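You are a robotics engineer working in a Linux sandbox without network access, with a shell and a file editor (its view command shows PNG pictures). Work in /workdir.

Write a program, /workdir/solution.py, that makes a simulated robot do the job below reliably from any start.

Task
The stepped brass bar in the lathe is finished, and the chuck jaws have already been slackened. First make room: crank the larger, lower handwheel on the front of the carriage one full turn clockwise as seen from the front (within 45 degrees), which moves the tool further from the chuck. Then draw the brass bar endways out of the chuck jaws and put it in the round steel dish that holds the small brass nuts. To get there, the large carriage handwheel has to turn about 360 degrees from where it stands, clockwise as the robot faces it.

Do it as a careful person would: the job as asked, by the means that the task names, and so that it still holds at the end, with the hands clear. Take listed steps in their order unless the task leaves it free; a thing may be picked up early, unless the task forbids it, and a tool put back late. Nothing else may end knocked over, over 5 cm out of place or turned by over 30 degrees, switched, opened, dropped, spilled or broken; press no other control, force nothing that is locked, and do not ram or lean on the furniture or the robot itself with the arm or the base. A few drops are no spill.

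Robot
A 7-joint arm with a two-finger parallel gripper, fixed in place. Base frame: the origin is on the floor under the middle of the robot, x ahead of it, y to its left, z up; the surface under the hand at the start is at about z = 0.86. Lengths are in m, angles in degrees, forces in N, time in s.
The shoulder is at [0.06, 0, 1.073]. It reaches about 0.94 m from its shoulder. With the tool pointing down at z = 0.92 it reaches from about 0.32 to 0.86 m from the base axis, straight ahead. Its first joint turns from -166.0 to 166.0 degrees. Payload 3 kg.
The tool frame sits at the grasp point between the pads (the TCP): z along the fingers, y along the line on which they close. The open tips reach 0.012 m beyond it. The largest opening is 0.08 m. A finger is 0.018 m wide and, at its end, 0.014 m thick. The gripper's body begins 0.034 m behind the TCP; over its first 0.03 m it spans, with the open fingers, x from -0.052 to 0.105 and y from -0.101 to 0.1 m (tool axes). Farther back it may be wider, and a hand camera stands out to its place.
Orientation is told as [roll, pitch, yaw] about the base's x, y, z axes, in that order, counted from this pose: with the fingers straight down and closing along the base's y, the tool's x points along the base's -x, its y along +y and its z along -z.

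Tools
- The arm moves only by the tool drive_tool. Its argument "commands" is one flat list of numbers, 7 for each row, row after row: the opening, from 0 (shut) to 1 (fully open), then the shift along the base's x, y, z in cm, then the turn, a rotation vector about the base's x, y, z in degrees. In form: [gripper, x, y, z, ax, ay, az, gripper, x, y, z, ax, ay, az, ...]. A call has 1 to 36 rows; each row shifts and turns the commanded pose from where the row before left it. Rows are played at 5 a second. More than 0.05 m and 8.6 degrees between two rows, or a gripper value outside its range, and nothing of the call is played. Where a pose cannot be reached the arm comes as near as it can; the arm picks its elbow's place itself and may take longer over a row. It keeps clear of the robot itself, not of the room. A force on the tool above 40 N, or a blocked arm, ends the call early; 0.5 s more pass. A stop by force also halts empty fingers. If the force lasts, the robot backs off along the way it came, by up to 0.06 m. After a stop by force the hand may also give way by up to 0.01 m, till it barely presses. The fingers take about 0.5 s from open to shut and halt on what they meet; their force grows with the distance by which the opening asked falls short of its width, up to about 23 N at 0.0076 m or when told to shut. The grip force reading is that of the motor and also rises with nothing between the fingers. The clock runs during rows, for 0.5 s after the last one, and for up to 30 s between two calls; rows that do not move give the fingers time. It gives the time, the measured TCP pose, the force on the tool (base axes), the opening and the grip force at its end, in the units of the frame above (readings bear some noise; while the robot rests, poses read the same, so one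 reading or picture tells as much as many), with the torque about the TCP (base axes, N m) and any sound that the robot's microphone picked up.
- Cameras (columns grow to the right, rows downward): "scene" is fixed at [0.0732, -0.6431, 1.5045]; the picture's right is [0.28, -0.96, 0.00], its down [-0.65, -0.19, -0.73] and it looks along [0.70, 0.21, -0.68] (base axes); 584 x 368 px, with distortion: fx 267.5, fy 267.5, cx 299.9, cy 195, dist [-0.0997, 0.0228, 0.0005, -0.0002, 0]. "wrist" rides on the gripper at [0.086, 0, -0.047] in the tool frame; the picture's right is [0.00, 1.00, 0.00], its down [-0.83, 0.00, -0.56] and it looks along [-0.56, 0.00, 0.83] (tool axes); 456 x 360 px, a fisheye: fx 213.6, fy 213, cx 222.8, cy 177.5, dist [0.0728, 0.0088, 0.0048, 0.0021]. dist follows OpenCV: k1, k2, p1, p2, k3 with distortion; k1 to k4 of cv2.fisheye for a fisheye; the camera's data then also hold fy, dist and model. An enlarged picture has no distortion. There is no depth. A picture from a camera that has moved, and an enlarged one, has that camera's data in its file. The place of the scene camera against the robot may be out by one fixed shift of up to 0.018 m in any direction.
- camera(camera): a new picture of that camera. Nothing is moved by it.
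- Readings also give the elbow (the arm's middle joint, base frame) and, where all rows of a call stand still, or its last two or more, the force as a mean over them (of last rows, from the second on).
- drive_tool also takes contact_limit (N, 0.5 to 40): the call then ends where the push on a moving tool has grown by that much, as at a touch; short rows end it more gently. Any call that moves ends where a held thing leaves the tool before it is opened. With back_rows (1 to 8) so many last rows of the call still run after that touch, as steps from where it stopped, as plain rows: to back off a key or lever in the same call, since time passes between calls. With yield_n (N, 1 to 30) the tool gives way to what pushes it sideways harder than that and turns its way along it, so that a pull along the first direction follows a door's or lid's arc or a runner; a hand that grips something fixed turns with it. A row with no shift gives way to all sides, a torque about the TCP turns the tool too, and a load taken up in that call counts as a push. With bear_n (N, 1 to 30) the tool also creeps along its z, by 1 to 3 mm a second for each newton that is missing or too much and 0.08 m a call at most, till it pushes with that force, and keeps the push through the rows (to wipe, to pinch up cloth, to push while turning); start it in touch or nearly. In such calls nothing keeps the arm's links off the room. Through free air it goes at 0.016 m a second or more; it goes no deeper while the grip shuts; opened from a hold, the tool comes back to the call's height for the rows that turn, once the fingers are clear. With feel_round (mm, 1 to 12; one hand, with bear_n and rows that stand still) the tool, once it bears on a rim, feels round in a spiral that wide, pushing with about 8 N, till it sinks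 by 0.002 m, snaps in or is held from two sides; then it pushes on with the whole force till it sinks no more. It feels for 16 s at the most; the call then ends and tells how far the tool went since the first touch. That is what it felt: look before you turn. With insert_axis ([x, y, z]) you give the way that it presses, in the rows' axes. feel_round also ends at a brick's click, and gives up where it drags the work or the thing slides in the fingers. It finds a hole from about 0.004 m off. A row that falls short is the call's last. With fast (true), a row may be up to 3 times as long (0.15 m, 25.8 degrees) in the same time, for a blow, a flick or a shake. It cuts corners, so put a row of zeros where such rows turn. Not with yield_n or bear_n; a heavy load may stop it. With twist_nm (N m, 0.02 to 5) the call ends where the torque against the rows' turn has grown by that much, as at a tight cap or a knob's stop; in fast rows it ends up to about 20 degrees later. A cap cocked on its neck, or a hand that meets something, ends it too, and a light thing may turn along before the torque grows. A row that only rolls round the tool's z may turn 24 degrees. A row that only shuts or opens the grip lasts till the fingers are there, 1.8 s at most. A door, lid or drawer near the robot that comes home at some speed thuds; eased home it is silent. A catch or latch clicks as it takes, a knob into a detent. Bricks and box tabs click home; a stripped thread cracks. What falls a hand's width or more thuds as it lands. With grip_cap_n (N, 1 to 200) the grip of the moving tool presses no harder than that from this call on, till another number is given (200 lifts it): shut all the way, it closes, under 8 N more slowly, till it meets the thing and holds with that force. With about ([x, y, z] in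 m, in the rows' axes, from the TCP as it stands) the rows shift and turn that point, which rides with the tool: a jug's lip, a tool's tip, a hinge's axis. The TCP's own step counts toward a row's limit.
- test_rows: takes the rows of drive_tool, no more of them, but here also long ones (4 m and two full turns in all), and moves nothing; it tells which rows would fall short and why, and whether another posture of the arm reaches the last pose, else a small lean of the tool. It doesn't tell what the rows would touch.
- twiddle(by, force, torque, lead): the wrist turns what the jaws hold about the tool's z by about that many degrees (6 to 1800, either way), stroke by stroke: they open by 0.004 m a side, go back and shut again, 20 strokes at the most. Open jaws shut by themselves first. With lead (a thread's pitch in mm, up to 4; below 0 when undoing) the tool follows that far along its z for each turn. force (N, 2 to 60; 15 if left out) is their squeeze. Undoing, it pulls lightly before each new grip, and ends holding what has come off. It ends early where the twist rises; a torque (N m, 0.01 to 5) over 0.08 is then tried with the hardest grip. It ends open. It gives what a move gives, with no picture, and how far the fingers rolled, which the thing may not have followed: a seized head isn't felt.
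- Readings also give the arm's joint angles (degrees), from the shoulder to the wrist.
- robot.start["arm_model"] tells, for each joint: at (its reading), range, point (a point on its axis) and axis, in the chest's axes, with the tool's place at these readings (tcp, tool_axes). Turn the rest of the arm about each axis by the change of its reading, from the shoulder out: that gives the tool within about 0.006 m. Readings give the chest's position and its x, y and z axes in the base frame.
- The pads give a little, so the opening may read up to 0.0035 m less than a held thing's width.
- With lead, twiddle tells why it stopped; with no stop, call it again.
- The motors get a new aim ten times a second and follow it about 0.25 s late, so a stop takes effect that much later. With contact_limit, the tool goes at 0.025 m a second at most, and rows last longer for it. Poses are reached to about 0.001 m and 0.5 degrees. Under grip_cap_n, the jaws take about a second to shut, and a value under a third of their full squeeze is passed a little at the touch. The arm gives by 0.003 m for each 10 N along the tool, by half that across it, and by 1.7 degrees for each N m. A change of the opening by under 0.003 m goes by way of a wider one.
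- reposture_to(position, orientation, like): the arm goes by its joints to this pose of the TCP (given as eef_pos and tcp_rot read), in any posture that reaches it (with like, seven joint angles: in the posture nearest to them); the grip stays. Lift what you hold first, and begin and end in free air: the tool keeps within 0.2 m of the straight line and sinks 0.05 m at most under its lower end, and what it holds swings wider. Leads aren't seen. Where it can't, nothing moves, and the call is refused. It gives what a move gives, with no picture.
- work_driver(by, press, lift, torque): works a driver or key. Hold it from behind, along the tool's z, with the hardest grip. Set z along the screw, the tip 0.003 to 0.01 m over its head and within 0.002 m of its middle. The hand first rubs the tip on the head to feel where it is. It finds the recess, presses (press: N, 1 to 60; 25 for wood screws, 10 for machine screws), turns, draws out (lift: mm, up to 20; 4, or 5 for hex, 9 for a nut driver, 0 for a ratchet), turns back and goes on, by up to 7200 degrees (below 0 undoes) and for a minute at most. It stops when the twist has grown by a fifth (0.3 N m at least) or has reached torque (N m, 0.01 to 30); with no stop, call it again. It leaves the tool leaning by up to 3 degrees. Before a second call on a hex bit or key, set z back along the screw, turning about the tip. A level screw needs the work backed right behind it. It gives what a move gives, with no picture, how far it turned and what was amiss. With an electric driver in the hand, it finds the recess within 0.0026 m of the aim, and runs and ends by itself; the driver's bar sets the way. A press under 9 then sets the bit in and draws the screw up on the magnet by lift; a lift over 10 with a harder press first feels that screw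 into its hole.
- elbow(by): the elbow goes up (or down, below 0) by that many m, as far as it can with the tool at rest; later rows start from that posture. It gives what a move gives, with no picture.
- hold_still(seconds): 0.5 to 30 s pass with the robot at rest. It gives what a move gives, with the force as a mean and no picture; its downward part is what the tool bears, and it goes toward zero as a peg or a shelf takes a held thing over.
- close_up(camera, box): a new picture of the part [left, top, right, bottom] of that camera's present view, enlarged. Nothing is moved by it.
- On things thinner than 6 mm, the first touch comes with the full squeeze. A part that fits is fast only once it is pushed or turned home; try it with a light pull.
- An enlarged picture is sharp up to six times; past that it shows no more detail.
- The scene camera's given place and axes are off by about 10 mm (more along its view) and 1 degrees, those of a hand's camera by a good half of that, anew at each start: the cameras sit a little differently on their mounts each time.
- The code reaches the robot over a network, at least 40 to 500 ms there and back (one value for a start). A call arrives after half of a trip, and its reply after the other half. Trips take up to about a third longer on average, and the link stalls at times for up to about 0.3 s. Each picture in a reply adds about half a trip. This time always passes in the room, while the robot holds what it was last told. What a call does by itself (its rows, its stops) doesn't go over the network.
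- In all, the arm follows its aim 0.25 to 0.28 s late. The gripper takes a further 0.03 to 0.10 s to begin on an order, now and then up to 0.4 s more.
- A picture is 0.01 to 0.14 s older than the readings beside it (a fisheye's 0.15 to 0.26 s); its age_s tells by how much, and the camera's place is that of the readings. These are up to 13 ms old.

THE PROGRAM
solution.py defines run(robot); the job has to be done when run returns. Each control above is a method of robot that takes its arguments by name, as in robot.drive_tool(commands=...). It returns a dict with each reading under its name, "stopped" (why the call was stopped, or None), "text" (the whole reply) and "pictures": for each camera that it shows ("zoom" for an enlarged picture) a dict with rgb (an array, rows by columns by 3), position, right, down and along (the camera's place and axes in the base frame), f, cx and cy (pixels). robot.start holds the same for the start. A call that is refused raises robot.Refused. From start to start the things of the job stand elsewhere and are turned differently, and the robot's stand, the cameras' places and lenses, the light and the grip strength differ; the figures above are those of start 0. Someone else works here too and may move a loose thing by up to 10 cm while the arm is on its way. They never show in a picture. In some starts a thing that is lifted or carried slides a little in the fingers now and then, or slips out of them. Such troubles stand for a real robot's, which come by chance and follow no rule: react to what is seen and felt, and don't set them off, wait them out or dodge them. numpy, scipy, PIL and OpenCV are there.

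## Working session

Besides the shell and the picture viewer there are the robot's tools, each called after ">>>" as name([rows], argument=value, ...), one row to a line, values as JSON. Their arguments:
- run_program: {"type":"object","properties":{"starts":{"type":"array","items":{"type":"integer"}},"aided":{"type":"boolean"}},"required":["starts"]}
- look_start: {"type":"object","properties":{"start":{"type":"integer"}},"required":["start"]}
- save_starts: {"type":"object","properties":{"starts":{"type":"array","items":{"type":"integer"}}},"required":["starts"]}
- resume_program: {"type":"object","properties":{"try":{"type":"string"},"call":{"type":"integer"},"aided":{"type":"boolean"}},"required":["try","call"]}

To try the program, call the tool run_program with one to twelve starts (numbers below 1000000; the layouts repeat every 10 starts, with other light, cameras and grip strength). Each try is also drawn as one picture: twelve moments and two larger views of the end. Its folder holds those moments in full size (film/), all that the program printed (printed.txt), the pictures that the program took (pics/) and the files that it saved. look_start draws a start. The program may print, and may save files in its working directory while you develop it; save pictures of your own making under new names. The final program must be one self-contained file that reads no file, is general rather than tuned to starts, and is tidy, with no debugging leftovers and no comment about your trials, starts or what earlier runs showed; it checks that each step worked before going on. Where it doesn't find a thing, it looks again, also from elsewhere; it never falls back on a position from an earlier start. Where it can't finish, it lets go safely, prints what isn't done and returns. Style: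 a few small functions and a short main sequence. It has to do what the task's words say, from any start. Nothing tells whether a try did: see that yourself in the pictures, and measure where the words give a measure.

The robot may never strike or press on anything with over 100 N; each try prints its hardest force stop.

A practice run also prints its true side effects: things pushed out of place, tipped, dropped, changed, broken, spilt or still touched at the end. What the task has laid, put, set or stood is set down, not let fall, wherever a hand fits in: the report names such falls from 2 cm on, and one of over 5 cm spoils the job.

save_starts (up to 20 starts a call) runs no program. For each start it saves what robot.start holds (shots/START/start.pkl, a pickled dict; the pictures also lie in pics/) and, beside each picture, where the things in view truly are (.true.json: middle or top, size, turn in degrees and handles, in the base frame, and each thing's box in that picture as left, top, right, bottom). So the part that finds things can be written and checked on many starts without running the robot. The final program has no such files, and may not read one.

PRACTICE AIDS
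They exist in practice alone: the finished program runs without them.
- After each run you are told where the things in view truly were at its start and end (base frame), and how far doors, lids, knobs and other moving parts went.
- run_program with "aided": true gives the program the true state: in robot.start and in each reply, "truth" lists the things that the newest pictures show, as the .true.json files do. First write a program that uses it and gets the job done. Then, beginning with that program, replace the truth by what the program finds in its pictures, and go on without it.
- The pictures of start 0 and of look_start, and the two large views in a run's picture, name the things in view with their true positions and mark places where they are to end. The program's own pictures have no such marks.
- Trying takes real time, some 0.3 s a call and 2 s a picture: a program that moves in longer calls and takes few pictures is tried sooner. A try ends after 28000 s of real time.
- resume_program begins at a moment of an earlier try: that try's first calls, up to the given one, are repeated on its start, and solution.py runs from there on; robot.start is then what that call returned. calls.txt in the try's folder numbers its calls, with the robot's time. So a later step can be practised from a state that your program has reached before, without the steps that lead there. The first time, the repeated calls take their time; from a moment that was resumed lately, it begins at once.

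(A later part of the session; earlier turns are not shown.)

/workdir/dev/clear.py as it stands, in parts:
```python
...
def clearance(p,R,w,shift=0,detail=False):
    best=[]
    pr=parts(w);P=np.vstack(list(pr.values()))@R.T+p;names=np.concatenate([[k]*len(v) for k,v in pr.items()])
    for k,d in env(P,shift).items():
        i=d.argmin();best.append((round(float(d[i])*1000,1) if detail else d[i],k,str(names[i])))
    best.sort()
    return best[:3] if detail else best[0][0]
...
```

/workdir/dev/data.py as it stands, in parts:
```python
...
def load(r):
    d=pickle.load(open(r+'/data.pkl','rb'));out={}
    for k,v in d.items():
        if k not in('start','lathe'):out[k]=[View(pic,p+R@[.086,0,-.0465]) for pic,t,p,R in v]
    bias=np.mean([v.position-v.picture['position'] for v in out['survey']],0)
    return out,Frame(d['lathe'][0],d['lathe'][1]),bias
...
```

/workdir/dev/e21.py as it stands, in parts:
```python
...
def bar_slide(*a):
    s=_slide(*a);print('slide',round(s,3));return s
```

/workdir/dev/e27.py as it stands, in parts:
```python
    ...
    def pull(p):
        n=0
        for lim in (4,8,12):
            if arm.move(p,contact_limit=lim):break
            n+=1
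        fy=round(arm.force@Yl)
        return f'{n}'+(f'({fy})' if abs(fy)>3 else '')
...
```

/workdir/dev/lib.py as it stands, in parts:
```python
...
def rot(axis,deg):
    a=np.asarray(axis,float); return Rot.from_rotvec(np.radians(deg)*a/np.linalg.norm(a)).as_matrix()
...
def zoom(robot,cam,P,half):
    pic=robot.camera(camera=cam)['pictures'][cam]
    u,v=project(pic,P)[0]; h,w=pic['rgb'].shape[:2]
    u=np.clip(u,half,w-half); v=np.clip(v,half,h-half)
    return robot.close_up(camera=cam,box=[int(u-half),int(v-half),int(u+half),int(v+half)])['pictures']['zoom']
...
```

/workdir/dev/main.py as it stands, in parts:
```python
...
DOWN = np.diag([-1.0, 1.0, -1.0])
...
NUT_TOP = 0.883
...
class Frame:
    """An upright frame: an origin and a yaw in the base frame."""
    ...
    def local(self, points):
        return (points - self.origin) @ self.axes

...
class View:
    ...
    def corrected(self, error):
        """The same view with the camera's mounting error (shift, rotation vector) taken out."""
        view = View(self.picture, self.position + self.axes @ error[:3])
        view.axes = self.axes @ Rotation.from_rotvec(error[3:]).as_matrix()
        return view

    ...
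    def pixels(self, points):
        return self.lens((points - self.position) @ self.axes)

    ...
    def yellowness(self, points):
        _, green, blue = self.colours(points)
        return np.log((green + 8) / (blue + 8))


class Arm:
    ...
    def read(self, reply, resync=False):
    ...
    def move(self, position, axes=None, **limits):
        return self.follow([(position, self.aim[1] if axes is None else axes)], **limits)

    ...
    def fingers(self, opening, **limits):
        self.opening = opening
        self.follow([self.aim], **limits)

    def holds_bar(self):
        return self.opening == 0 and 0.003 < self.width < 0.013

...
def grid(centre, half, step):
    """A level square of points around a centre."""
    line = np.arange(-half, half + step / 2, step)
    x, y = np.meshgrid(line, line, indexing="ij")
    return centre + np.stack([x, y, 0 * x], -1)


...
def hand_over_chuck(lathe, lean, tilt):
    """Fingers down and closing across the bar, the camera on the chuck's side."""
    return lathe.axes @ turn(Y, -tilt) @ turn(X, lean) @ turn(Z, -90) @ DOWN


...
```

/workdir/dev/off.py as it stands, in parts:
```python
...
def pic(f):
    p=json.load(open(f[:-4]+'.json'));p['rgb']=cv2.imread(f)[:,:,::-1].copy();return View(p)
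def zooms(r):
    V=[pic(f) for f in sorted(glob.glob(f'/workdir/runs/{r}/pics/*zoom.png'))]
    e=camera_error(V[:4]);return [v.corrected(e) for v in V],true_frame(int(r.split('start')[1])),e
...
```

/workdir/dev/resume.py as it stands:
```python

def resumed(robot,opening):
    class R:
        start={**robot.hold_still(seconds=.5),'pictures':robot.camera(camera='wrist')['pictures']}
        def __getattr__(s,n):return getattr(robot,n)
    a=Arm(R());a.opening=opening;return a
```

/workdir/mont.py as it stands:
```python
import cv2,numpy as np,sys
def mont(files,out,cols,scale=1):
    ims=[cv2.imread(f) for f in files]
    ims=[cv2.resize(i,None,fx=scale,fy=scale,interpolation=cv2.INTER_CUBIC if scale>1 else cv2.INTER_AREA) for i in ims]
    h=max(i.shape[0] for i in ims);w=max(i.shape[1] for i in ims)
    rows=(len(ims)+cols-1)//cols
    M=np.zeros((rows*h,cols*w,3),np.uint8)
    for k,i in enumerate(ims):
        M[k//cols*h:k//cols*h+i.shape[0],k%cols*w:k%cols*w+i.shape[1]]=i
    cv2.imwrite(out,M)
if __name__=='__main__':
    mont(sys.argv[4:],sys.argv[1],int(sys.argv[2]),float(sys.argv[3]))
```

>>> resume_program(try="042_start15152", call=96, aided=true)

```text
start 15152: the program ran to its end; ended at 389 s after 157 calls; force stops 0; side effects: brass blank was dropped, not set down; stepped brass bar was let fall 17 cm into its place; picture: runs/052_start15152/film.png
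truly, at the start (base frame, m): large carriage handwheel middle [0.64, 0.231, 0.92], turned to 1890.0 degrees (shut 0.0, open 360.0); stepped brass bar middle [0.592, 0.483, 1.051], turned 45.0 degrees; steel parts dish middle [0.296, 0.218, 0.881], turned -35.0 degrees; tool post lever middle [0.673, 0.278, 1.101], turned to 0.0 degrees (shut 0.0, open 90.0); chuck jaw middle [0.574, 0.469, 1.045], slid to 0.0008 (shut -0.001, open 0.009); direction switch middle [0.394, 0.486, 0.985], turned to 45.0 degrees (shut -45.0, open 45.0); chuck jaw middle [0.594, 0.488, 1.075], slid to 0.0008 (shut -0.001, open 0.009); swarf-covered tool holder middle [0.67, 0.335, 1.073], turned -45.0 degrees; lathe chuck middle [0.564, 0.511, 1.052], turned to -0.0 degrees (shut 0.0, open 360.0); black rubber mat middle [0.47, 0.613, 1.127], turned -45.0 degrees; cross slide handwheel middle [0.626, 0.197, 0.998], turned to 0.0 degrees (shut 0.0, open 360.0); speed dial middle [0.34, 0.541, 0.987], turned to 40.0 degrees (shut -120.0, open 120.0); red stop button middle [0.392, 0.488, 0.932], slid to -0.0 (shut 0.0, open 0.005); top slide middle [0.703, 0.282, 1.038], slid to -0.0 (shut -0.008, open 0.03); spare union nut middle [0.316, 0.233, 0.878], turned -12.0 degrees; spare union nut middle [0.317, 0.203, 0.878], turned -35.0 degrees
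truly, at the end (base frame, m): large carriage handwheel middle [0.654, 0.217, 0.92], turned to 2251.4 degrees (shut 0.0, open 360.0); stepped brass bar middle [0.673, 0.398, 0.866], turned -135.0 degrees; steel parts dish middle [0.296, 0.218, 0.881], turned -35.0 degrees; chuck jaw middle [0.591, 0.485, 1.076], slid to 0.0012 (shut -0.001, open 0.009); chuck jaw middle [0.575, 0.47, 1.041], slid to 0.0012 (shut -0.001, open 0.009); lathe chuck middle [0.564, 0.511, 1.052], turned to 12.1 degrees (shut 0.0, open 360.0); swarf-covered tool holder middle [0.684, 0.321, 1.073], turned -45.0 degrees; tool post lever middle [0.688, 0.264, 1.101], turned to 0.0 degrees (shut 0.0, open 90.0); top slide middle [0.718, 0.267, 1.038], slid to -0.0 (shut -0.008, open 0.03); cross slide middle [0.733, 0.272, 1.004], slid to 0.0 (shut -0.02, open 0.012); black rubber mat middle [0.47, 0.613, 1.127], turned -45.0 degrees; lathe carriage middle [0.76, 0.285, 0.967], slid to 0.1251 (shut -0.024, open 0.13); direction switch middle [0.394, 0.486, 0.985], turned to 45.0 degrees (shut -45.0, open 45.0); cross slide handwheel middle [0.64, 0.183, 0.998], turned to 0.2 degrees (shut 0.0, open 360.0); red stop button middle [0.392, 0.488, 0.932], slid to -0.0 (shut 0.0, open 0.005); tailstock quill middle [0.832, 0.243, 1.052], slid to 0.0 (shut 0.0, open 0.036)
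truly, parts that move: large carriage handwheel turns from 0 (shut) to 360 (open) degrees: 1890 at the start, 1890 to 2251.4 on the way, 2251.4 at the end; tool post lever turns from 0 (shut) to 90 (open) degrees: 0 at the start, 0 to 0 on the way, 0 at the end; chuck jaw slides from -1 (shut) to 9 (open) mm: 0.8 at the start, 0.8 to 1.2 on the way, 1.2 at the end; direction switch turns from -45 (shut) to 45 (open) degrees: 45 at the start, 45 to 45 on the way, 45 at the end; lathe chuck turns from 0 (shut) to 360 (open) degrees: -0 at the start, -7 to 12.1 on the way, 12.1 at the end; cross slide handwheel turns from 0 (shut) to 360 (open) degrees: 0 at the start, 0 to 0.2 on the way, 0.2 at the end; speed dial turns from -120 (shut) to 120 (open) degrees: 40 at the start, 40 to 40 on the way, 40 at the end; red stop button slides from 0 (shut) to 5 (open) mm: -0 at the start, -0 to -0 on the way, -0 at the end
reset ([124, 185, 1049], 97, 46.0) x.
reset ([124, 185, 1048], 97, 50.0) .
reset ([124, 185, 1048], 97, 23.0) .
reset ([124, 184, 1048], 97, -143.0) .
reset ([124, 185, 1048], 97, -123.0) .
too far ([122, 95, 866], 90, -135.0)
plain .72 x.74 .71 .71 .76
yield .74 .73
relax .74 .75
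```

```bash
cd /workdir
python3 - <<'E'
import json,numpy as np,sys
from PIL import Image,ImageDraw
sys.path.insert(0,'dev')
import main as M
out=Image.new('RGB',(1400,700))
for i,d in enumerate(['runs/040_start8341','runs/038_start61']):
    import glob
    f=sorted(glob.glob(d+'/pics/*zoom.png'))[-2]
    im=Image.open(f).convert('RGB');a=np.asarray(im).astype(float)
    a=(255*(a/255)**.55).astype('uint8');im=Image.fromarray(a).crop((180,290,300,410)).resize((700,700),Image.LANCZOS)
    out.paste(im,(700*i,0))
out.save('/tmp/m.png')
E
```

```text
(no output)
```

View /tmp/m.png

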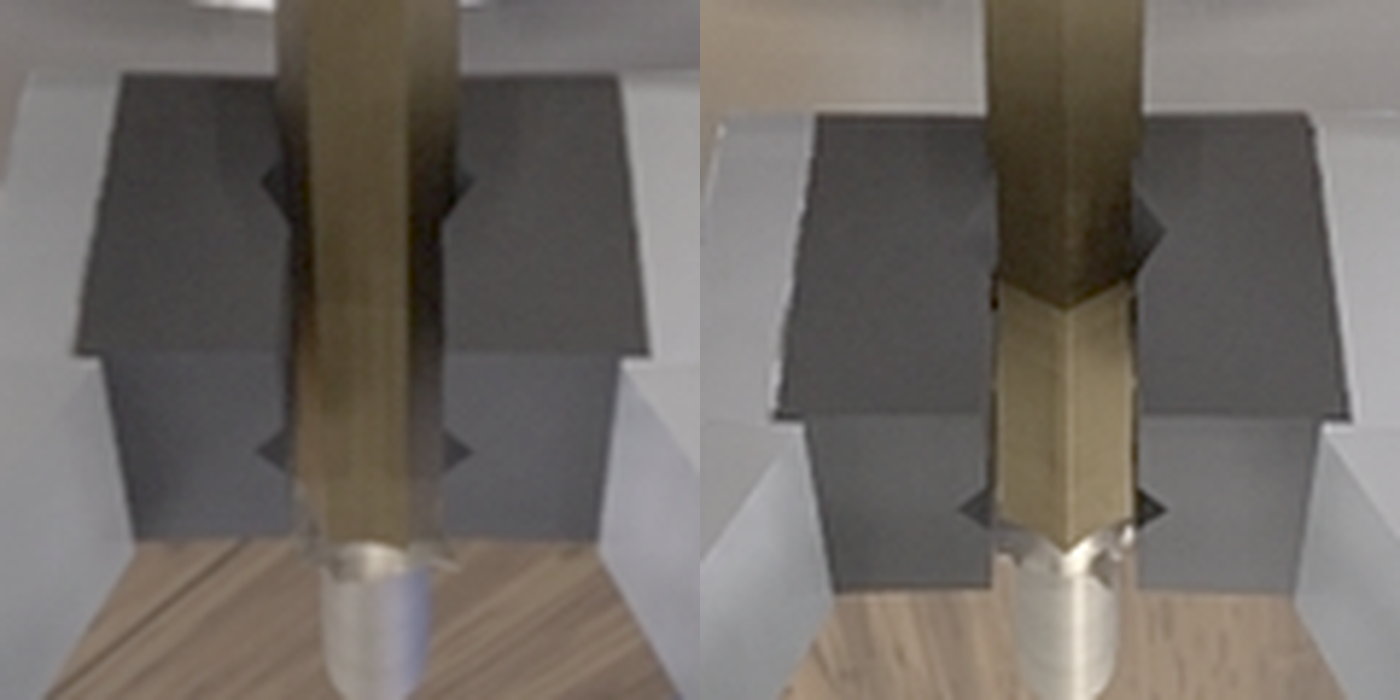

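```bash
cd /workdir
cat dev/clear.py | head -70
```

```text
import sys;sys.path.insert(0,'/workdir/dev')
from lib import *
np.set_printoptions(precision=4,suppress=True,linewidth=150)
def prism(poly,y0,y1,s=0.004):
    pts=[];poly=np.array(poly)
    ys=np.linspace(y0,y1,max(2,int(abs(y1-y0)/s)+1))
    for a,b in zip(poly,np.roll(poly,-1,0)):
        for t in np.linspace(0,1,max(1,int(np.linalg.norm(b-a)/s)),endpoint=False):
            q=a+t*(b-a);pts+=[[q[0],y,q[1]] for y in ys]
    return np.array(pts)
BODY=np.vstack([prism([(-.018,-.035),(.018,-.035),(.021,-.045),(.029,-.12),(-.029,-.12),(-.021,-.045)],-.092,.092,.006),prism([(-.016,-.045),(.016,-.045),(.025,-.11),(-.025,-.11)],-.102,.102,.0203)])
BOX=prism([(-.054,-.047),(-.029,-.047),(-.029,-.086),(-.054,-.086)],-.014,.014)
CAM=np.vstack([prism([(.076,-.062),(.1,-.049),(.117,-.071),(.095,-.085)],-.014,.014),prism([(.03,-.09),(.08,-.069),(.085,-.081),(.03,-.103)],-.008,.008)])
WR=np.array([[.05*np.cos(a),.05*np.sin(a),z] for a in np.arange(0,6.28,.4) for z in(-.125,-.16,-.2,-.25)])
def finger(w,s):
    pts=[]
    for z,y0,y1,x in[(.012,0,.014,.008),(.008,0,.014,.009),(.002,0,.014,.009),(-.006,0,.014,.009),(-.013,.012,.019,.01),(-.02,.016,.023,.0105),(-.026,.012,.027,.0105),(-.035,.012,.027,.0105)]:
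        pts+=[[xx,s*(w/2+y),z] for xx in np.linspace(-x,x,5) for y in np.linspace(y0,y1,4)]
    return np.array(pts)
def parts(w): return dict(body=BODY,box=BOX,cam=CAM,wrist=WR,fp=finger(w,1),fm=finger(w,-1))
def sbox(P,lo,hi):
    d=np.maximum(np.array(lo)-P,P-np.array(hi));return np.linalg.norm(np.maximum(d,0),axis=1)+np.minimum(d.max(1),0)
def scyl(P,ax,c,r,a,b):
    o=[i for i in range(3) if i!=ax]
    d=np.stack([np.hypot(P[:,o[0]]-c[0],P[:,o[1]]-c[1])-r,np.maximum(a-P[:,ax],P[:,ax]-b)],1)
    return np.linalg.norm(np.maximum(d,0),axis=1)+np.minimum(d.max(1),0)
def env(P,shift=0):
    Q=P+[0,shift,0]
    return dict(table=P[:,2]-np.where(P[:,0]>-.096,.863,.86),lip=sbox(P,(-.096,-.5,.86),(-.091,.55,.874)),
     wheel=np.minimum(scyl(Q,0,(0,.918),.04,-.023,0),scyl(Q,0,(0,.918),.006,-.028,0)),
     small=np.minimum(np.minimum(scyl(Q,0,(-.013,.998),.03,-.056,-.044),scyl(Q,0,(-.013,.998),.006,-.062,0)),scyl(Q,0,(-.013,.998),.021,-.044,0)),
     shandle=scyl(Q,0,(-.037,.998),.0065,-.094,-.05),feed=np.minimum(np.linalg.norm(Q-[-.028,-.115,.936],axis=1)-.011,sbox(Q,(-.022,-.11,.915),(0,-.055,.935))),
     apron=sbox(Q,(-.002,-.09,.885),(.3,.04,1.02)),top=np.minimum(sbox(Q,(.015,-.13,1),(.13,.075,1.075)),sbox(Q,(.05,-.01,1),(.1,.062,1.112))),
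     lever=sbox(Q,(-.025,-.025,1.095),(.08,.03,1.122)),bed=sbox(P,(.02,-.5,.86),(.2,.3,.98)),
     chuck=np.minimum(scyl(P,1,(.124,1.052),.051,.215,.31),scyl(P,1,(.124,1.052),.035,.206,.31)),head=sbox(P,(-.02,.30,.86),(.23,.55,1.13)))
def clearance(p,R,w,shift=0,detail=False):
    best=[]
    pr=parts(w);P=np.vstack(list(pr.values()))@R.T+p;names=np.concatenate([[k]*len(v) for k,v in pr.items()])
    for k,d in env(P,shift).items():
        i=d.argmin();best.append((round(float(d[i])*1000,1) if detail else d[i],k,str(names[i])))
    best.sort()
    return best[:3] if detail else best[0][0]
def ori(t,phi=0,psi=0,flip=True):
    return rot(Z,psi)@rot(X,phi)@rot(Y,-(90-t))@(rot(Z,180) if flip else np.eye(3))@DOWN
def handle(th): return np.array([-.055,-.034*np.sin(np.radians(th)),.918+.034*np.cos(np.radians(th))])
if __name__=='__main__':
    from scipy.optimize import differential_evolution as de
    for mode in('grip','push'):
      for th in (range(0,360,30) if mode=='grip' else range(120,260,20)):
        for flip in(True,):
            w=.012 if mode=='grip' else .08
            def pose(v):
                R=ori(v[0],v[1],v[2],flip);y=0 if mode=='grip' else .034*(1 if flip else -1)
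                return handle(th)-R@[v[3],y,v[4]],R
            r=de(lambda v:-clearance(*pose(v),w),[(0,70),(-30,30),(-1,1) if mode=='grip' else(-25,25),(-.004,.004),(0,.006)],popsize=6,maxiter=25,seed=1,polish=False)
            print(mode,th,flip,r.x,clearance(*pose(r.x),w,detail=True))
```

```bash
cd /workdir; ls runs/042_start15152/pics | tr '\n' ' '; python3 mont.py /tmp/m.png 3 1 runs/042_start15152/pics/0{12,16}_zoom.png runs/042_start15152/pics/000_wrist.png runs/050_start15152/pics/$(ls runs/050_start15152/pics | grep wrist.png | sed -n 3p) runs/040_start15152/pics/106_zoom.png runs/040_start15152/pics/110_zoom.png
```

```text
000_scene.json 000_scene.png 000_wrist.json 000_wrist.png 005_zoom.json 005_zoom.png 008_zoom.json 008_zoom.png 012_zoom.json 012_zoom.png 016_zoom.json 016_zoom.png 022_zoom.json 022_zoom.png 026_zoom.json 026_zoom.png 095_zoom.json 095_zoom.png 099_zoom.json 099_zoom.png 106_zoom.json 106_zoom.png 110_zoom.json 110_zoom.png 124_wrist.json 124_wrist.png 
```

View /tmp/m.png

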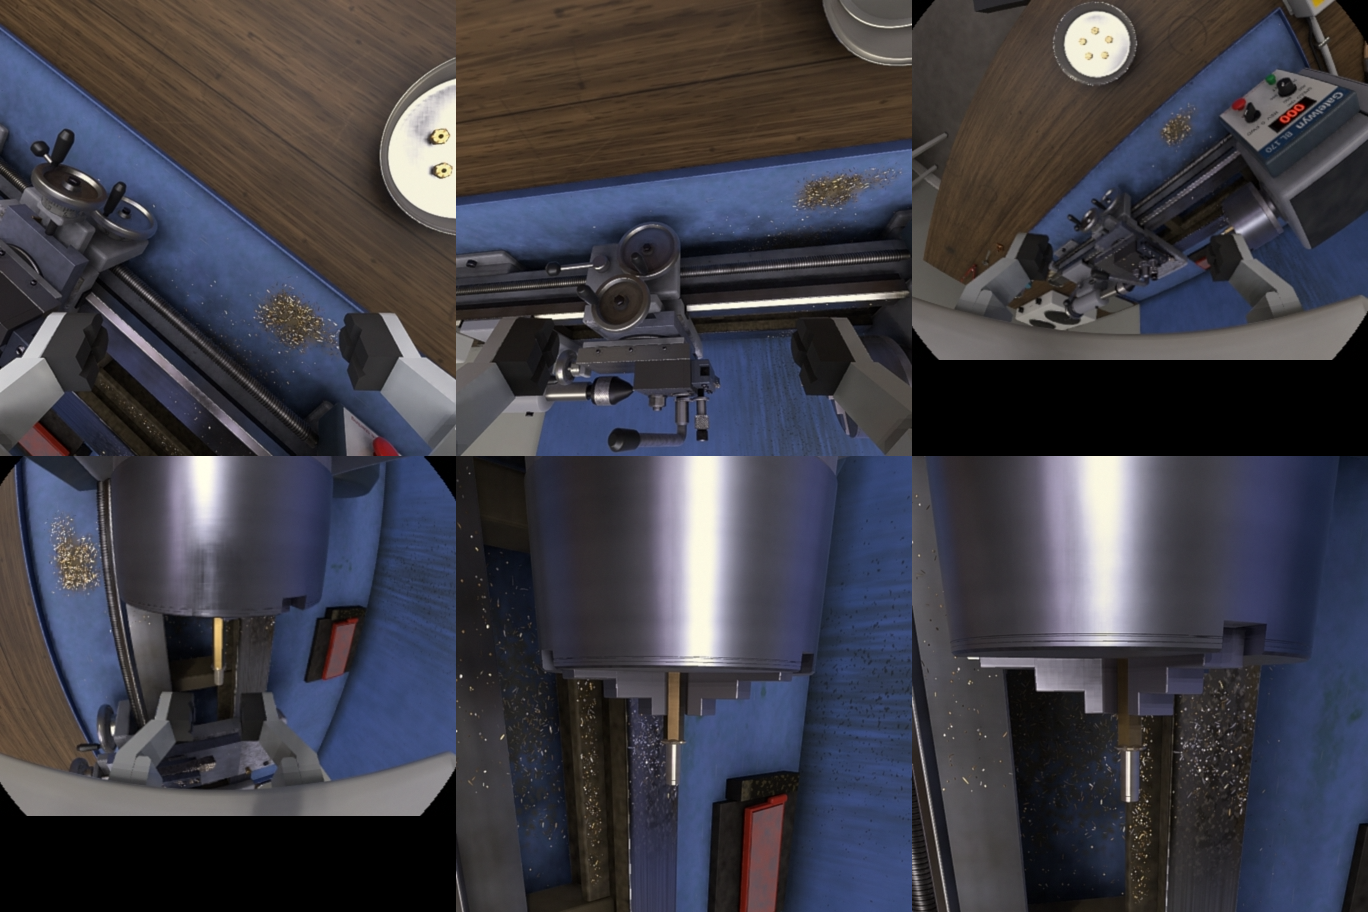

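```bash
cd /workdir; cat > dev/e29.py <<'E'
def run(robot):
    arm=resumed(robot,.022)
    L=Frame([.654,.245,0],45)
    for y in (.187,.181,.175):
        arm.move(L([.1226,y,1.0558]),hand_over_chuck(L,10,16))
        for lean in np.arange(8,-8.1,-1):
            ok=arm.move(arm.aim[0],hand_over_chuck(L,lean,16),contact_limit=2.5,twist_nm=.2)
            if not ok or np.linalg.norm(arm.force)>2.5:break
        z=L.axes.T@arm.axes[:,2]
        print(y,'lean',lean,ok,np.round(arm.force@L.axes,1),np.round(1000*L.local(arm.position),1),np.degrees(np.arcsin(z[1])).round(1),arm.joints)
        arm.move(arm.aim[0],hand_over_chuck(L,10,16))
E
cat dev/main.py dev/resume.py dev/e29.py > solution.py
```

```text
(no output)
```

>>> resume_program(try="042_start15152", call=96, aided=true)

```text
start 15152: the program ran to its end; ended at 203 s after 33 calls; force stops 0; side effects: none; picture: runs/053_start15152/film.png
truly, at the start (base frame, m): large carriage handwheel middle [0.64, 0.231, 0.92], turned to 1890.0 degrees (shut 0.0, open 360.0); stepped brass bar middle [0.592, 0.483, 1.051], turned 45.0 degrees; steel parts dish middle [0.296, 0.218, 0.881], turned -35.0 degrees; tool post lever middle [0.673, 0.278, 1.101], turned to 0.0 degrees (shut 0.0, open 90.0); chuck jaw middle [0.574, 0.469, 1.045], slid to 0.0008 (shut -0.001, open 0.009); direction switch middle [0.394, 0.486, 0.985], turned to 45.0 degrees (shut -45.0, open 45.0); chuck jaw middle [0.594, 0.488, 1.075], slid to 0.0008 (shut -0.001, open 0.009); swarf-covered tool holder middle [0.67, 0.335, 1.073], turned -45.0 degrees; lathe chuck middle [0.564, 0.511, 1.052], turned to -0.0 degrees (shut 0.0, open 360.0); black rubber mat middle [0.47, 0.613, 1.127], turned -45.0 degrees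; cross slide handwheel middle [0.626, 0.197, 0.998], turned to 0.0 degrees (shut 0.0, open 360.0); speed dial middle [0.34, 0.541, 0.987], turned to 40.0 degrees (shut -120.0, open 120.0); red stop button middle [0.392, 0.488, 0.932], slid to -0.0 (shut 0.0, open 0.005); top slide middle [0.703, 0.282, 1.038], slid to -0.0 (shut -0.008, open 0.03); spare union nut middle [0.316, 0.233, 0.878], turned -12.0 degrees; spare union nut middle [0.317, 0.203, 0.878], turned -35.0 degrees
truly, at the end (base frame, m): large carriage handwheel middle [0.654, 0.217, 0.92], turned to 2251.4 degrees (shut 0.0, open 360.0); steel parts dish middle [0.296, 0.218, 0.881], turned -35.0 degrees; lathe chuck middle [0.564, 0.511, 1.052], turned to -0.1 degrees (shut 0.0, open 360.0); swarf-covered tool holder middle [0.684, 0.321, 1.073], turned -45.0 degrees; tool post lever middle [0.688, 0.264, 1.101], turned to 0.0 degrees (shut 0.0, open 90.0); top slide middle [0.718, 0.267, 1.038], slid to -0.0 (shut -0.008, open 0.03); cross slide middle [0.733, 0.272, 1.004], slid to 0.0 (shut -0.02, open 0.012); direction switch middle [0.394, 0.486, 0.985], turned to 45.0 degrees (shut -45.0, open 45.0); lathe carriage middle [0.76, 0.285, 0.967], slid to 0.1251 (shut -0.024, open 0.13); red stop button middle [0.392, 0.488, 0.932], slid to -0.0 (shut 0.0, open 0.005); cross slide handwheel middle [0.64, 0.183, 0.998], turned to 0.2 degrees (shut 0.0, open 360.0); tailstock quill middle [0.832, 0.243, 1.052], slid to 0.0 (shut 0.0, open 0.036); small top slide handwheel middle [0.796, 0.189, 1.033], turned to 0.0 degrees (shut 0.0, open 360.0); feed lever middle [0.718, 0.158, 0.93], turned to 0.1 degrees (shut 0.0, open 50.0); black square steel bar middle [0.883, 0.647, 0.873], turned -45.0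 degrees; flat oilstone middle [0.935, 0.581, 0.888], turned -43.0 degrees
truly, parts that move: large carriage handwheel turns from 0 (shut) to 360 (open) degrees: 1890 at the start, 1890 to 2251.4 on the way, 2251.4 at the end; tool post lever turns from 0 (shut) to 90 (open) degrees: 0 at the start, 0 to 0 on the way, 0 at the end; chuck jaw slides from -1 (shut) to 9 (open) mm: 0.8 at the start, 0.8 to 0.8 on the way, 0.8 at the end; direction switch turns from -45 (shut) to 45 (open) degrees: 45 at the start, 45 to 45 on the way, 45 at the end; lathe chuck turns from 0 (shut) to 360 (open) degrees: -0 at the start, -0.1 to -0 on the way, -0.1 at the end; cross slide handwheel turns from 0 (shut) to 360 (open) degrees: 0 at the start, 0 to 0.2 on the way, 0.2 at the end; speed dial turns from -120 (shut) to 120 (open) degrees: 40 at the start, 40 to 40 on the way, 40 at the end; red stop button slides from 0 (shut) to 5 (open) mm: -0 at the start, -0 to -0 on the way, -0 at the end
0.187 lean 0.0 False [-0.7  0.7  0.3] [ 123.2  188.7 1055.8] 1.1 [37.5, 22.9, 2.9, 94.2, 1.7, 47.3, 83.4]
0.181 lean 1.0 False [-0.6  0.1  0. ] [ 122.8  180.8 1056.2] 0.9 [37.0, 22.8, 2.7, 94.2, 1.9, 47.2, 83.2]
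0.175 lean 1.0 False [ 0.1 -0.  -0.8] [ 122.7  174.7 1056.4] 1.4 [36.2, 22.8, 2.9, 94.4, 2.7, 46.8, 81.9]
```

```bash
cd /workdir
cat > dev/e30.py <<'E'
def run(robot):
    arm=resumed(robot,.022)
    L=Frame(*LATHE);rng=np.random.default_rng(SEED)
    A=lambda lean=4:hand_over_chuck(L,lean,16)
    Yl=L.axes[:,1];out={};k=0
    def bar():
        arm.fingers(.022);arm.move(L([.1222,.175,1.0557])-.05*A(10)[:,2],A(10))
        b=[x for x in robot.camera(camera='wrist').get('truth',[]) if 'stepped' in x['name']]
        return (np.round(1000*L.local(np.array(b[0]['centre']))).astype(int).tolist(),b[0]['tilt'],b[0]['yaw']) if b else None
    def give():
        d=np.clip(0.0004*arm.force@arm.axes[:,1],-.002,.002)*arm.axes[:,1];arm.move(arm.aim[0]+d);return d
    def slide(y,lims=(4,8,12)):
        n=0
        for lim in lims:
            p=arm.aim[0]
            if arm.move(p+(y-L.local(p)[1])*Yl,contact_limit=lim):break
            n+=1
        fy=round(arm.force@Yl)
        return f'{n}'+(f'({fy})' if abs(fy)>3 else '')
    for _ in range(N):
        b=bar()
        if b is None or b[0][1]<174:print('too far',b);break
        off=.1875-b[0][1]/1000
        if abs(off)>.003:
            g=L([.1226,.180-max(off,0),1.0545])
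            arm.move(g,A(),contact_limit=5);arm.fingers(0,grip_cap_n=200);give()
            arm.move(arm.aim[0]+.002*Z);print('reset',b,slide(L.local(g)[1]+off+np.sign(off)*.001,(8,12,12)),end='; ');continue
        g=L(np.array([.1222,.185,1.0557])+rng.normal(0,1,3)*[.001,.0012,.0007])
        name,lean,dz=VARIANTS[k%len(VARIANTS)];k+=1;g=g+dz*Z
        arm.move(g-.004*Yl,A(lean),contact_limit=5);arm.move(g,contact_limit=5);arm.fingers(0,grip_cap_n=200)
        give();y=L.local(g)[1]
        out.setdefault(name,[]).append(slide(y-.009)+f'/{arm.width*1e4:.0f}')
        arm.move(arm.aim[0],A());slide(y+.001,(8,12,12))
        if not arm.holds_bar() or L.local(arm.position)[1]<y-.005:print('back failed');
        if not arm.holds_bar():break
    print()
    for k,v in out.items():print(k,*v)
SEED=5;N=50;LATHE=([.654,.245,0],45);VARIANTS=[('lean4',4,0),('lean4low',4,-.0015)]
E
cat dev/main.py dev/resume.py dev/e30.py > solution.py
```

```text
(no output)
```

>>> resume_program(try="042_start15152", call=96, aided=true)

```text
start 15152: the program ran to its end; ended at 421 s after 180 calls; force stops 0; side effects: stepped brass bar was let fall 3 cm into its place; picture: runs/054_start15152/film.png
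truly, at the start (base frame, m): large carriage handwheel middle [0.64, 0.231, 0.92], turned to 1890.0 degrees (shut 0.0, open 360.0); stepped brass bar middle [0.592, 0.483, 1.051], turned 45.0 degrees; steel parts dish middle [0.296, 0.218, 0.881], turned -35.0 degrees; tool post lever middle [0.673, 0.278, 1.101], turned to 0.0 degrees (shut 0.0, open 90.0); chuck jaw middle [0.574, 0.469, 1.045], slid to 0.0008 (shut -0.001, open 0.009); direction switch middle [0.394, 0.486, 0.985], turned to 45.0 degrees (shut -45.0, open 45.0); chuck jaw middle [0.594, 0.488, 1.075], slid to 0.0008 (shut -0.001, open 0.009); swarf-covered tool holder middle [0.67, 0.335, 1.073], turned -45.0 degrees; lathe chuck middle [0.564, 0.511, 1.052], turned to -0.0 degrees (shut 0.0, open 360.0); black rubber mat middle [0.47, 0.613, 1.127], turned -45.0 degrees; cross slide handwheel middle [0.626, 0.197, 0.998], turned to 0.0 degrees (shut 0.0, open 360.0); speed dial middle [0.34, 0.541, 0.987], turned to 40.0 degrees (shut -120.0, open 120.0); red stop button middle [0.392, 0.488, 0.932], slid to -0.0 (shut 0.0, open 0.005); top slide middle [0.703, 0.282, 1.038], slid to -0.0 (shut -0.008, open 0.03); spare union nut middle [0.316, 0.233, 0.878], turned -12.0 degrees; spare union nut middle [0.317, 0.203, 0.878], turned -35.0 degrees
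truly, at the end (base frame, m): large carriage handwheel middle [0.654, 0.217, 0.92], turned to 2251.4 degrees (shut 0.0, open 360.0); stepped brass bar middle [0.589, 0.479, 1.01], turned 152.0 degrees; steel parts dish middle [0.296, 0.218, 0.881], turned -35.0 degrees; chuck jaw middle [0.594, 0.488, 1.075], slid to 0.0012 (shut -0.001, open 0.009); chuck jaw middle [0.574, 0.469, 1.045], slid to 0.0012 (shut -0.001, open 0.009); lathe chuck middle [0.564, 0.511, 1.052], turned to 1.6 degrees (shut 0.0, open 360.0); swarf-covered tool holder middle [0.684, 0.321, 1.073], turned -45.0 degrees; tool post lever middle [0.688, 0.264, 1.101], turned to 0.0 degrees (shut 0.0, open 90.0); top slide middle [0.718, 0.267, 1.038], slid to -0.0 (shut -0.008, open 0.03); black rubber mat middle [0.47, 0.613, 1.127], turned -45.0 degrees; cross slide middle [0.733, 0.272, 1.004], slid to 0.0 (shut -0.02, open 0.012); lathe carriage middle [0.76, 0.285, 0.967], slid to 0.1251 (shut -0.024, open 0.13); direction switch middle [0.394, 0.486, 0.985], turned to 45.0 degrees (shut -45.0, open 45.0); cross slide handwheel middle [0.64, 0.183, 0.998], turned to 0.2 degrees (shut 0.0, open 360.0); red stop button middle [0.392, 0.488, 0.932], slid to -0.0 (shut 0.0, open 0.005); tailstock quill middle [0.832, 0.243, 1.052], slid to 0.0 (shut 0.0, open 0.036)
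truly, parts that move: large carriage handwheel turns from 0 (shut) to 360 (open) degrees: 1890 at the start, 1890 to 2251.4 on the way, 2251.4 at the end; tool post lever turns from 0 (shut) to 90 (open) degrees: 0 at the start, 0 to 0 on the way, 0 at the end; chuck jaw slides from -1 (shut) to 9 (open) mm: 0.8 at the start, 0.8 to 1.2 on the way, 1.2 at the end; direction switch turns from -45 (shut) to 45 (open) degrees: 45 at the start, 45 to 45 on the way, 45 at the end; lathe chuck turns from 0 (shut) to 360 (open) degrees: -0 at the start, -0.4 to 1.6 on the way, 1.6 at the end; cross slide handwheel turns from 0 (shut) to 360 (open) degrees: 0 at the start, 0 to 0.2 on the way, 0.2 at the end; speed dial turns from -120 (shut) to 120 (open) degrees: 40 at the start, 40 to 40 on the way, 40 at the end; red stop button slides from 0 (shut) to 5 (open) mm: -0 at the start, -0 to -0 on the way, -0 at the end
reset ([124, 182, 1048], 97, 48.0) 0(-6); reset ([124, 192, 1049], 97, 54.0) 0; reset ([124, 183, 1048], 97, 73.0) 0; reset ([124, 191, 1049], 97, -160.0) 0; too far None

lean4 2/71 1/73 1/73 1/72 0/71 0/72 3/73
lean4low 1/75 3/72 1/71 0/77 0/74 1/73
```

```bash
cd /workdir
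sed -n 98,125p runs/040_start3033/calls.txt | tr '\n' ';'; python3 - <<'E'
from PIL import Image
fs=['runs/040_start3033/pics/127_wrist.png','runs/040_start8341/pics/127_wrist.png']
out=Image.new('RGB',(1400,900))
for i,f in enumerate(fs):out.paste(Image.open(f).convert('RGB').crop((148,140,298,290)).resize((450,450),Image.LANCZOS),(0,450*i))
for i,d in enumerate(['3033','8341']):
    for j,n in enumerate(['131','135']):out.paste(Image.open(f'runs/040_start{d}/pics/{n}_zoom.png').convert('RGB').resize((450,450)),(460+460*j,450*i))
out.save('/tmp/m.png')
E
```

```text
98 152.1 s drive_tool;99 155.1 s drive_tool;100 156.3 s drive_tool;101 158.5 s drive_tool;102 161.7 s drive_tool;103 162.9 s hold_still;104 163.1 s camera;105 165.8 s drive_tool;106 166.9 s hold_still;107 167.2 s close_up;108 167.7 s test_rows;109 170.4 s drive_tool;110 171.6 s hold_still;111 171.8 s close_up;112 172.9 s drive_tool;113 175.6 s drive_tool;114 176.8 s drive_tool;115 178.5 s drive_tool;116 179.8 s drive_tool;117 181.7 s drive_tool;118 182.6 s drive_tool;119 185.3 s drive_tool;120 186.6 s hold_still;121 186.8 s camera;122 189.3 s drive_tool;123 190.6 s hold_still;124 190.8 s close_up;
```

View /tmp/m.png

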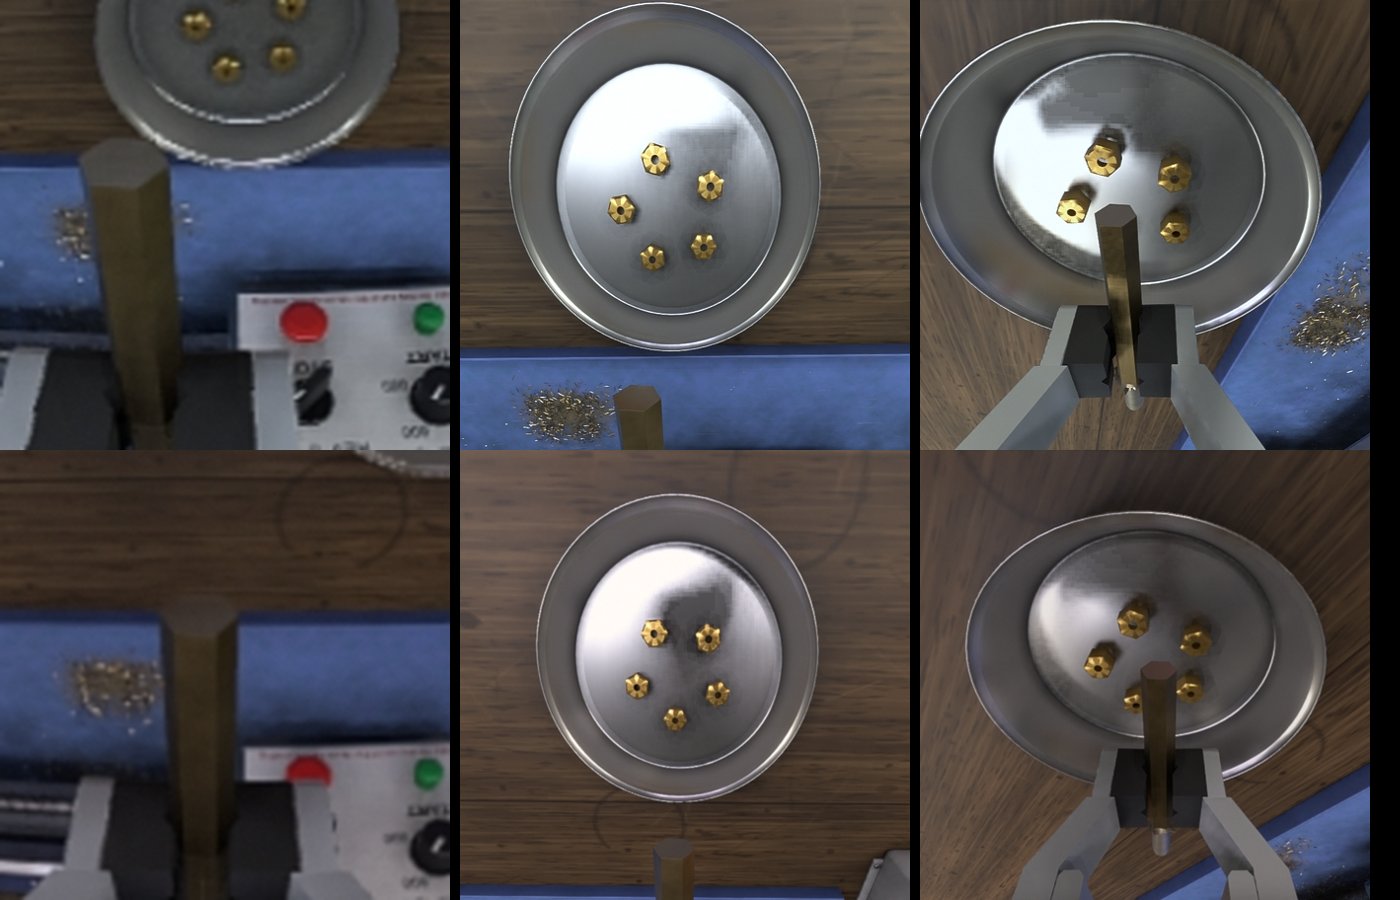

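```bash
cd /workdir; cp dev/main.py dev/v4.py
python3 - <<'E'
import sys;sys.path.insert(0,'dev')
from clear import *
for lean in (10,7,5):
  R=rot(Y,-16)@rot(X,lean)@rot(Z,-90)@DOWN
  for y in (.186,.128,.120,.114):
    print(lean,y,clearance(np.array([.124,y,1.051])-.005*R[:,2],R,.008,.02,True))
import json,glob
out=[]
for d in sorted(glob.glob('runs/038_*')+glob.glob('runs/040_*')):
    j=json.load(open(sorted(glob.glob(d+'/pics/*zoom.json'))[-2]));k=json.load(open(sorted(glob.glob(d+'/pics/*wrist.json'))[-1]))
    out.append((d.split('start')[1],round(j['position'][2]*1000)))
print(out)
E
```

```text
10 0.186 [(10.6, 'chuck', 'fp'), (14.8, 'head', 'cam'), (58.1, 'bed', 'fm')]
10 0.128 [(16.4, 'top', 'box'), (18.6, 'chuck', 'cam'), (49.8, 'lever', 'box')]
10 0.12 [(11.3, 'top', 'box'), (19.5, 'chuck', 'cam'), (41.9, 'lever', 'box')]
10 0.114 [(5.3, 'top', 'box'), (22.1, 'chuck', 'cam'), (36.1, 'lever', 'box')]
7 0.186 [(7.9, 'head', 'cam'), (9.2, 'chuck', 'body'), (58.4, 'bed', 'fm')]
7 0.128 [(13.8, 'chuck', 'cam'), (20.2, 'top', 'box'), (54.1, 'lever', 'box')]
7 0.12 [(14.0, 'chuck', 'cam'), (15.2, 'top', 'box'), (46.3, 'lever', 'box')]
7 0.114 [(9.4, 'top', 'box'), (16.2, 'chuck', 'cam'), (40.4, 'lever', 'box')]
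5 0.186 [(4.1, 'head', 'cam'), (7.8, 'chuck', 'body'), (58.7, 'bed', 'fm')]
5 0.128 [(10.6, 'chuck', 'cam'), (22.8, 'top', 'box'), (57.2, 'lever', 'box')]
5 0.12 [(10.6, 'chuck', 'cam'), (17.8, 'top', 'box'), (49.4, 'lever', 'box')]
5 0.114 [(11.8, 'top', 'box'), (12.2, 'chuck', 'cam'), (43.5, 'lever', 'box')]
[('60', 994), ('61', 992), ('62', 992), ('63', 992), ('64', 992), ('65', 992), ('66', 992), ('67', 992), ('68', 992), ('69', 992), ('15152', 1226), ('190562', 993), ('3033', 994), ('333338', 992), ('47174', 992), ('528995', 994), ('61206', 994), ('70120', 993), ('72459', 993), ('8341', 993), ('880014', 995), ('9787', 993)]
```

```bash
cd /workdir; cat dev/t11.py dev/off.py; cat runs/040_start3033/pics/135_zoom.json
```

```text
exec(open('/workdir/dev/off.py').read())
from multiprocessing import Pool
from types import SimpleNamespace as NS
DISH={0:(.32,.204),1:(.163,.33),2:(.296,.218),3:(.448,.032),4:(.243,.255),5:(.193,.404),6:(.385,.002),7:(.215,.412),8:(.15,.481),9:(.519,-.172)}
def job(d):
    r=d.split('/')[-1]
    V,L,e=zooms(r);fs=sorted(glob.glob(d+'/pics/*zoom.png'))
    k=11
    raw=pic(fs[k]);v=raw.corrected(e)
    wr=pic(sorted(glob.glob(d+'/pics/*wrist.png'))[-1])
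    M=(L.axes@DOWN).T@wr.axes
    A=raw.axes@M.T;p=raw.position-A@[.086,0,-.047]
    dish=Frame([*DISH[int(r.split('start')[1])%10],0],L.yaw)
    s=bar_slide(NS(position=p,axes=A),v,dish)
    dish,_=fit_outline([V[10]],dish,dish_rim(),[.012,.012,0]);nuts=brass_spots(V[10],dish)
    t=time.time();pos,ax=release_pose(NS(reaches=lambda p:True),dish,nuts);t=time.time()-t
    lat=(nuts-pos)@ax[:,1]
    return f'{r} slide {1000*s:.0f} offset {1000*np.linalg.norm((pos-dish.origin)[:2]):.1f} room {1000*abs(lat).min():.1f} yaw {wrapped(bearing(-ax[:,0])-bearing(dish.origin)):.0f} t {t:.2f}'
if __name__=='__main__':
    for s in Pool(6).map(job,sorted(glob.glob('/workdir/runs/030_start5*'))+sorted(glob.glob('/workdir/runs/031_start*'))):print(s)
import json,glob,sys,time,pickle
exec(open('/workdir/dev/main.py').read())
np.set_printoptions(precision=1,suppress=True,linewidth=170)
LAY={0:(.689,.21,45),1:(.654,.245,45),3:(.636,-.289,0),4:(.583,.316,45),6:(.686,-.289,0),8:(.442,.528,45),9:(.387,-.654,-45)}
LAY.update({7:LAY[0],2:LAY[1],5:LAY[4]})
def true_frame(s):x,y,a=LAY[s%10];return Frame([x,y,0],a)
def pic(f):
    p=json.load(open(f[:-4]+'.json'));p['rgb']=cv2.imread(f)[:,:,::-1].copy();return View(p)
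def zooms(r):
    V=[pic(f) for f in sorted(glob.glob(f'/workdir/runs/{r}/pics/*zoom.png'))]
    e=camera_error(V[:4]);return [v.corrected(e) for v in V],true_frame(int(r.split('start')[1])),e
def draw(v,frame,tubes,sc=1.,gain=1.3,im=None,col=(0,255,0)):
    if im is None:im=cv2.resize(np.clip(v.rgb[:,:,::-1]*gain,0,255).astype(np.uint8),None,fx=sc,fy=sc,interpolation=cv2.INTER_CUBIC).copy()
    for m,dr,th in tubes:
        m,dr=frame(m),dr@frame.axes.T;a=np.cross(dr,m-v.position);h=th/np.sqrt(1-th**2/(a**2).sum(1,keepdims=True))
        for s in(1,-1):
            for u,w in v.pixels(m+s*h*unit(a)):cv2.circle(im,(int((u+.5)*sc),int((w+.5)*sc)),1,col,-1)
    return im
{"position": [0.4366, 0.1176, 0.994], "right": [0.9849, 0.1728, -0.003], "down": [0.1449, -0.816, 0.5596], "along": [0.0942, -0.5516, -0.8287], "f": 293.5, "cx": 244.7, "cy": 194.6, "age_s": 0.219}
```

```bash
cd /workdir; cat > dev/t13.py <<'E'
exec(open('/workdir/dev/off.py').read())
from types import SimpleNamespace as NS
DISH={0:(.32,.204),1:(.163,.33),2:(.296,.218),3:(.448,.032),4:(.243,.255),5:(.193,.404),6:(.385,.002),7:(.215,.412),8:(.15,.481),9:(.519,-.172)}
ims=[]
for d in sys.argv[1:]:
    r=d.split('/')[-1]
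    V,L,e=zooms(r);fs=sorted(glob.glob(d+'/pics/*zoom.png'))
    raw=pic(fs[11]);v=raw.corrected(e)
    wr=pic(sorted(glob.glob(d+'/pics/*wrist.png'))[-1])
    M=(L.axes@DOWN).T@wr.axes
    A=raw.axes@M.T;p=raw.position-A@[.086,0,-.047]
    dish=Frame([*DISH[int(r.split('start')[1])%10],0],L.yaw)
    print(r,round(1000*bar_slide(NS(position=p,axes=A),v,dish)))
    im=v.rgb[:,:,::-1].astype(np.uint8).copy()
    for u,w in v.pixels(p+(np.outer(np.arange(0,.081,.01),X)+.007*Z)@A.T):cv2.circle(im,(int(u),int(w)),2,(0,255,0),-1)
    ims.append(im)
cv2.imwrite('/tmp/m.png',np.hstack(ims))
E
python3 dev/t13.py runs/040_start3033 $(ls -d runs/039_* | head -2)
```

```text
040_start3033 19
039_start61 30
039_start63 28
```

View /tmp/m.png

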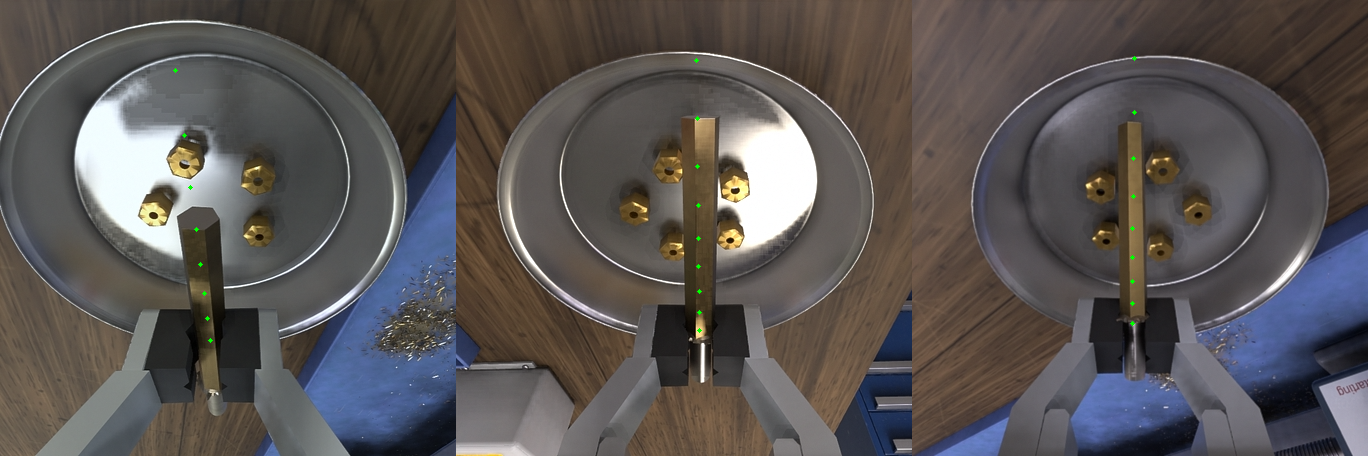

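```bash
cd /workdir
cat > dev/t14.py <<'E'
exec(open('/workdir/dev/off.py').read())
from multiprocessing import Pool
DISH={0:(.32,.204),1:(.163,.33),2:(.296,.218),3:(.448,.032),4:(.243,.255),5:(.193,.404),6:(.385,.002),7:(.215,.412),8:(.15,.481),9:(.519,-.172)}
def job(d):
    r=d.split('/')[-1]
    fs=sorted(glob.glob(d+'/pics/*zoom.png'))
    if len(fs)<13:return r+' -'
    V,L,e=zooms(r)
    raw=pic(fs[11]);v=raw.corrected(e)
    wr=pic(sorted(glob.glob(d+'/pics/*wrist.png'))[-1])
    M=(L.axes@DOWN).T@wr.axes
    A=raw.axes@M.T;p=raw.position-A@[.086,0,-.047]
    dish=Frame([*DISH[int(r.split('start')[1])%10],0],L.yaw)
    reach=np.arange(.012,.076,.001)
    steel=np.median(v.yellowness(grid(dish(NUT_TOP*Z),.04,.004)))
    along=v.yellowness(p+(np.outer(reach,X)+.009*Z)@A.T)-steel
    a=reach[np.cumsum(along-.12).argmax()]-.04
    b=reach[np.cumsum(np.sign(along-.12)).argmax()]-.04
    return f'{r:18s} {1000*a:3.0f} {1000*b:3.0f} '+''.join('#' if x>.12 else '.' for x in along)
if __name__=='__main__':
    for s in Pool(6).map(job,sorted(sum((glob.glob(f'/workdir/runs/{n}_start*') for n in sys.argv[1:]),[]))):print(s)
E
python3 dev/t14.py 038 039 040
```

```text
038_start60         -3  -3 ##########################......................................
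038_start61          0   0 #############################...................................
038_start62          3   3 ################################................................
038_start63         -5  -5 ########################........................................
038_start64         -5  -5 ########################........................................
038_start65         -6  -6 #######################.........................................
038_start66          1   1 ##############################..................................
038_start67          2   2 ###############################.................................
038_start68          1   1 ##############################..................................
038_start69          5   5 ##################################..............................
039_start61         29  29 ##########################################################......
039_start63         27  27 ########################################################........
039_start69 -
040_start15152 -
040_start190562     -3  -3 ###################.######......................................
040_start3033       18  -2 ###########################.............#######.................
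040_start333338     -4  -4 #########################.......................................
040_start47174      -6  -6 #######################.........................................
040_start528995      6   6 ##############################.#.##.............................
040_start61206      -2  -2 ###########################.....................................
040_start70120       1   1 ##############################..................................
040_start72459      -4  -4 #########################.......................................
040_start8341       -2  -2 ###########################.....................................
040_start880014     -4  -4 #########################.......................................
040_start9787       -5  -5 ########################........................................
```

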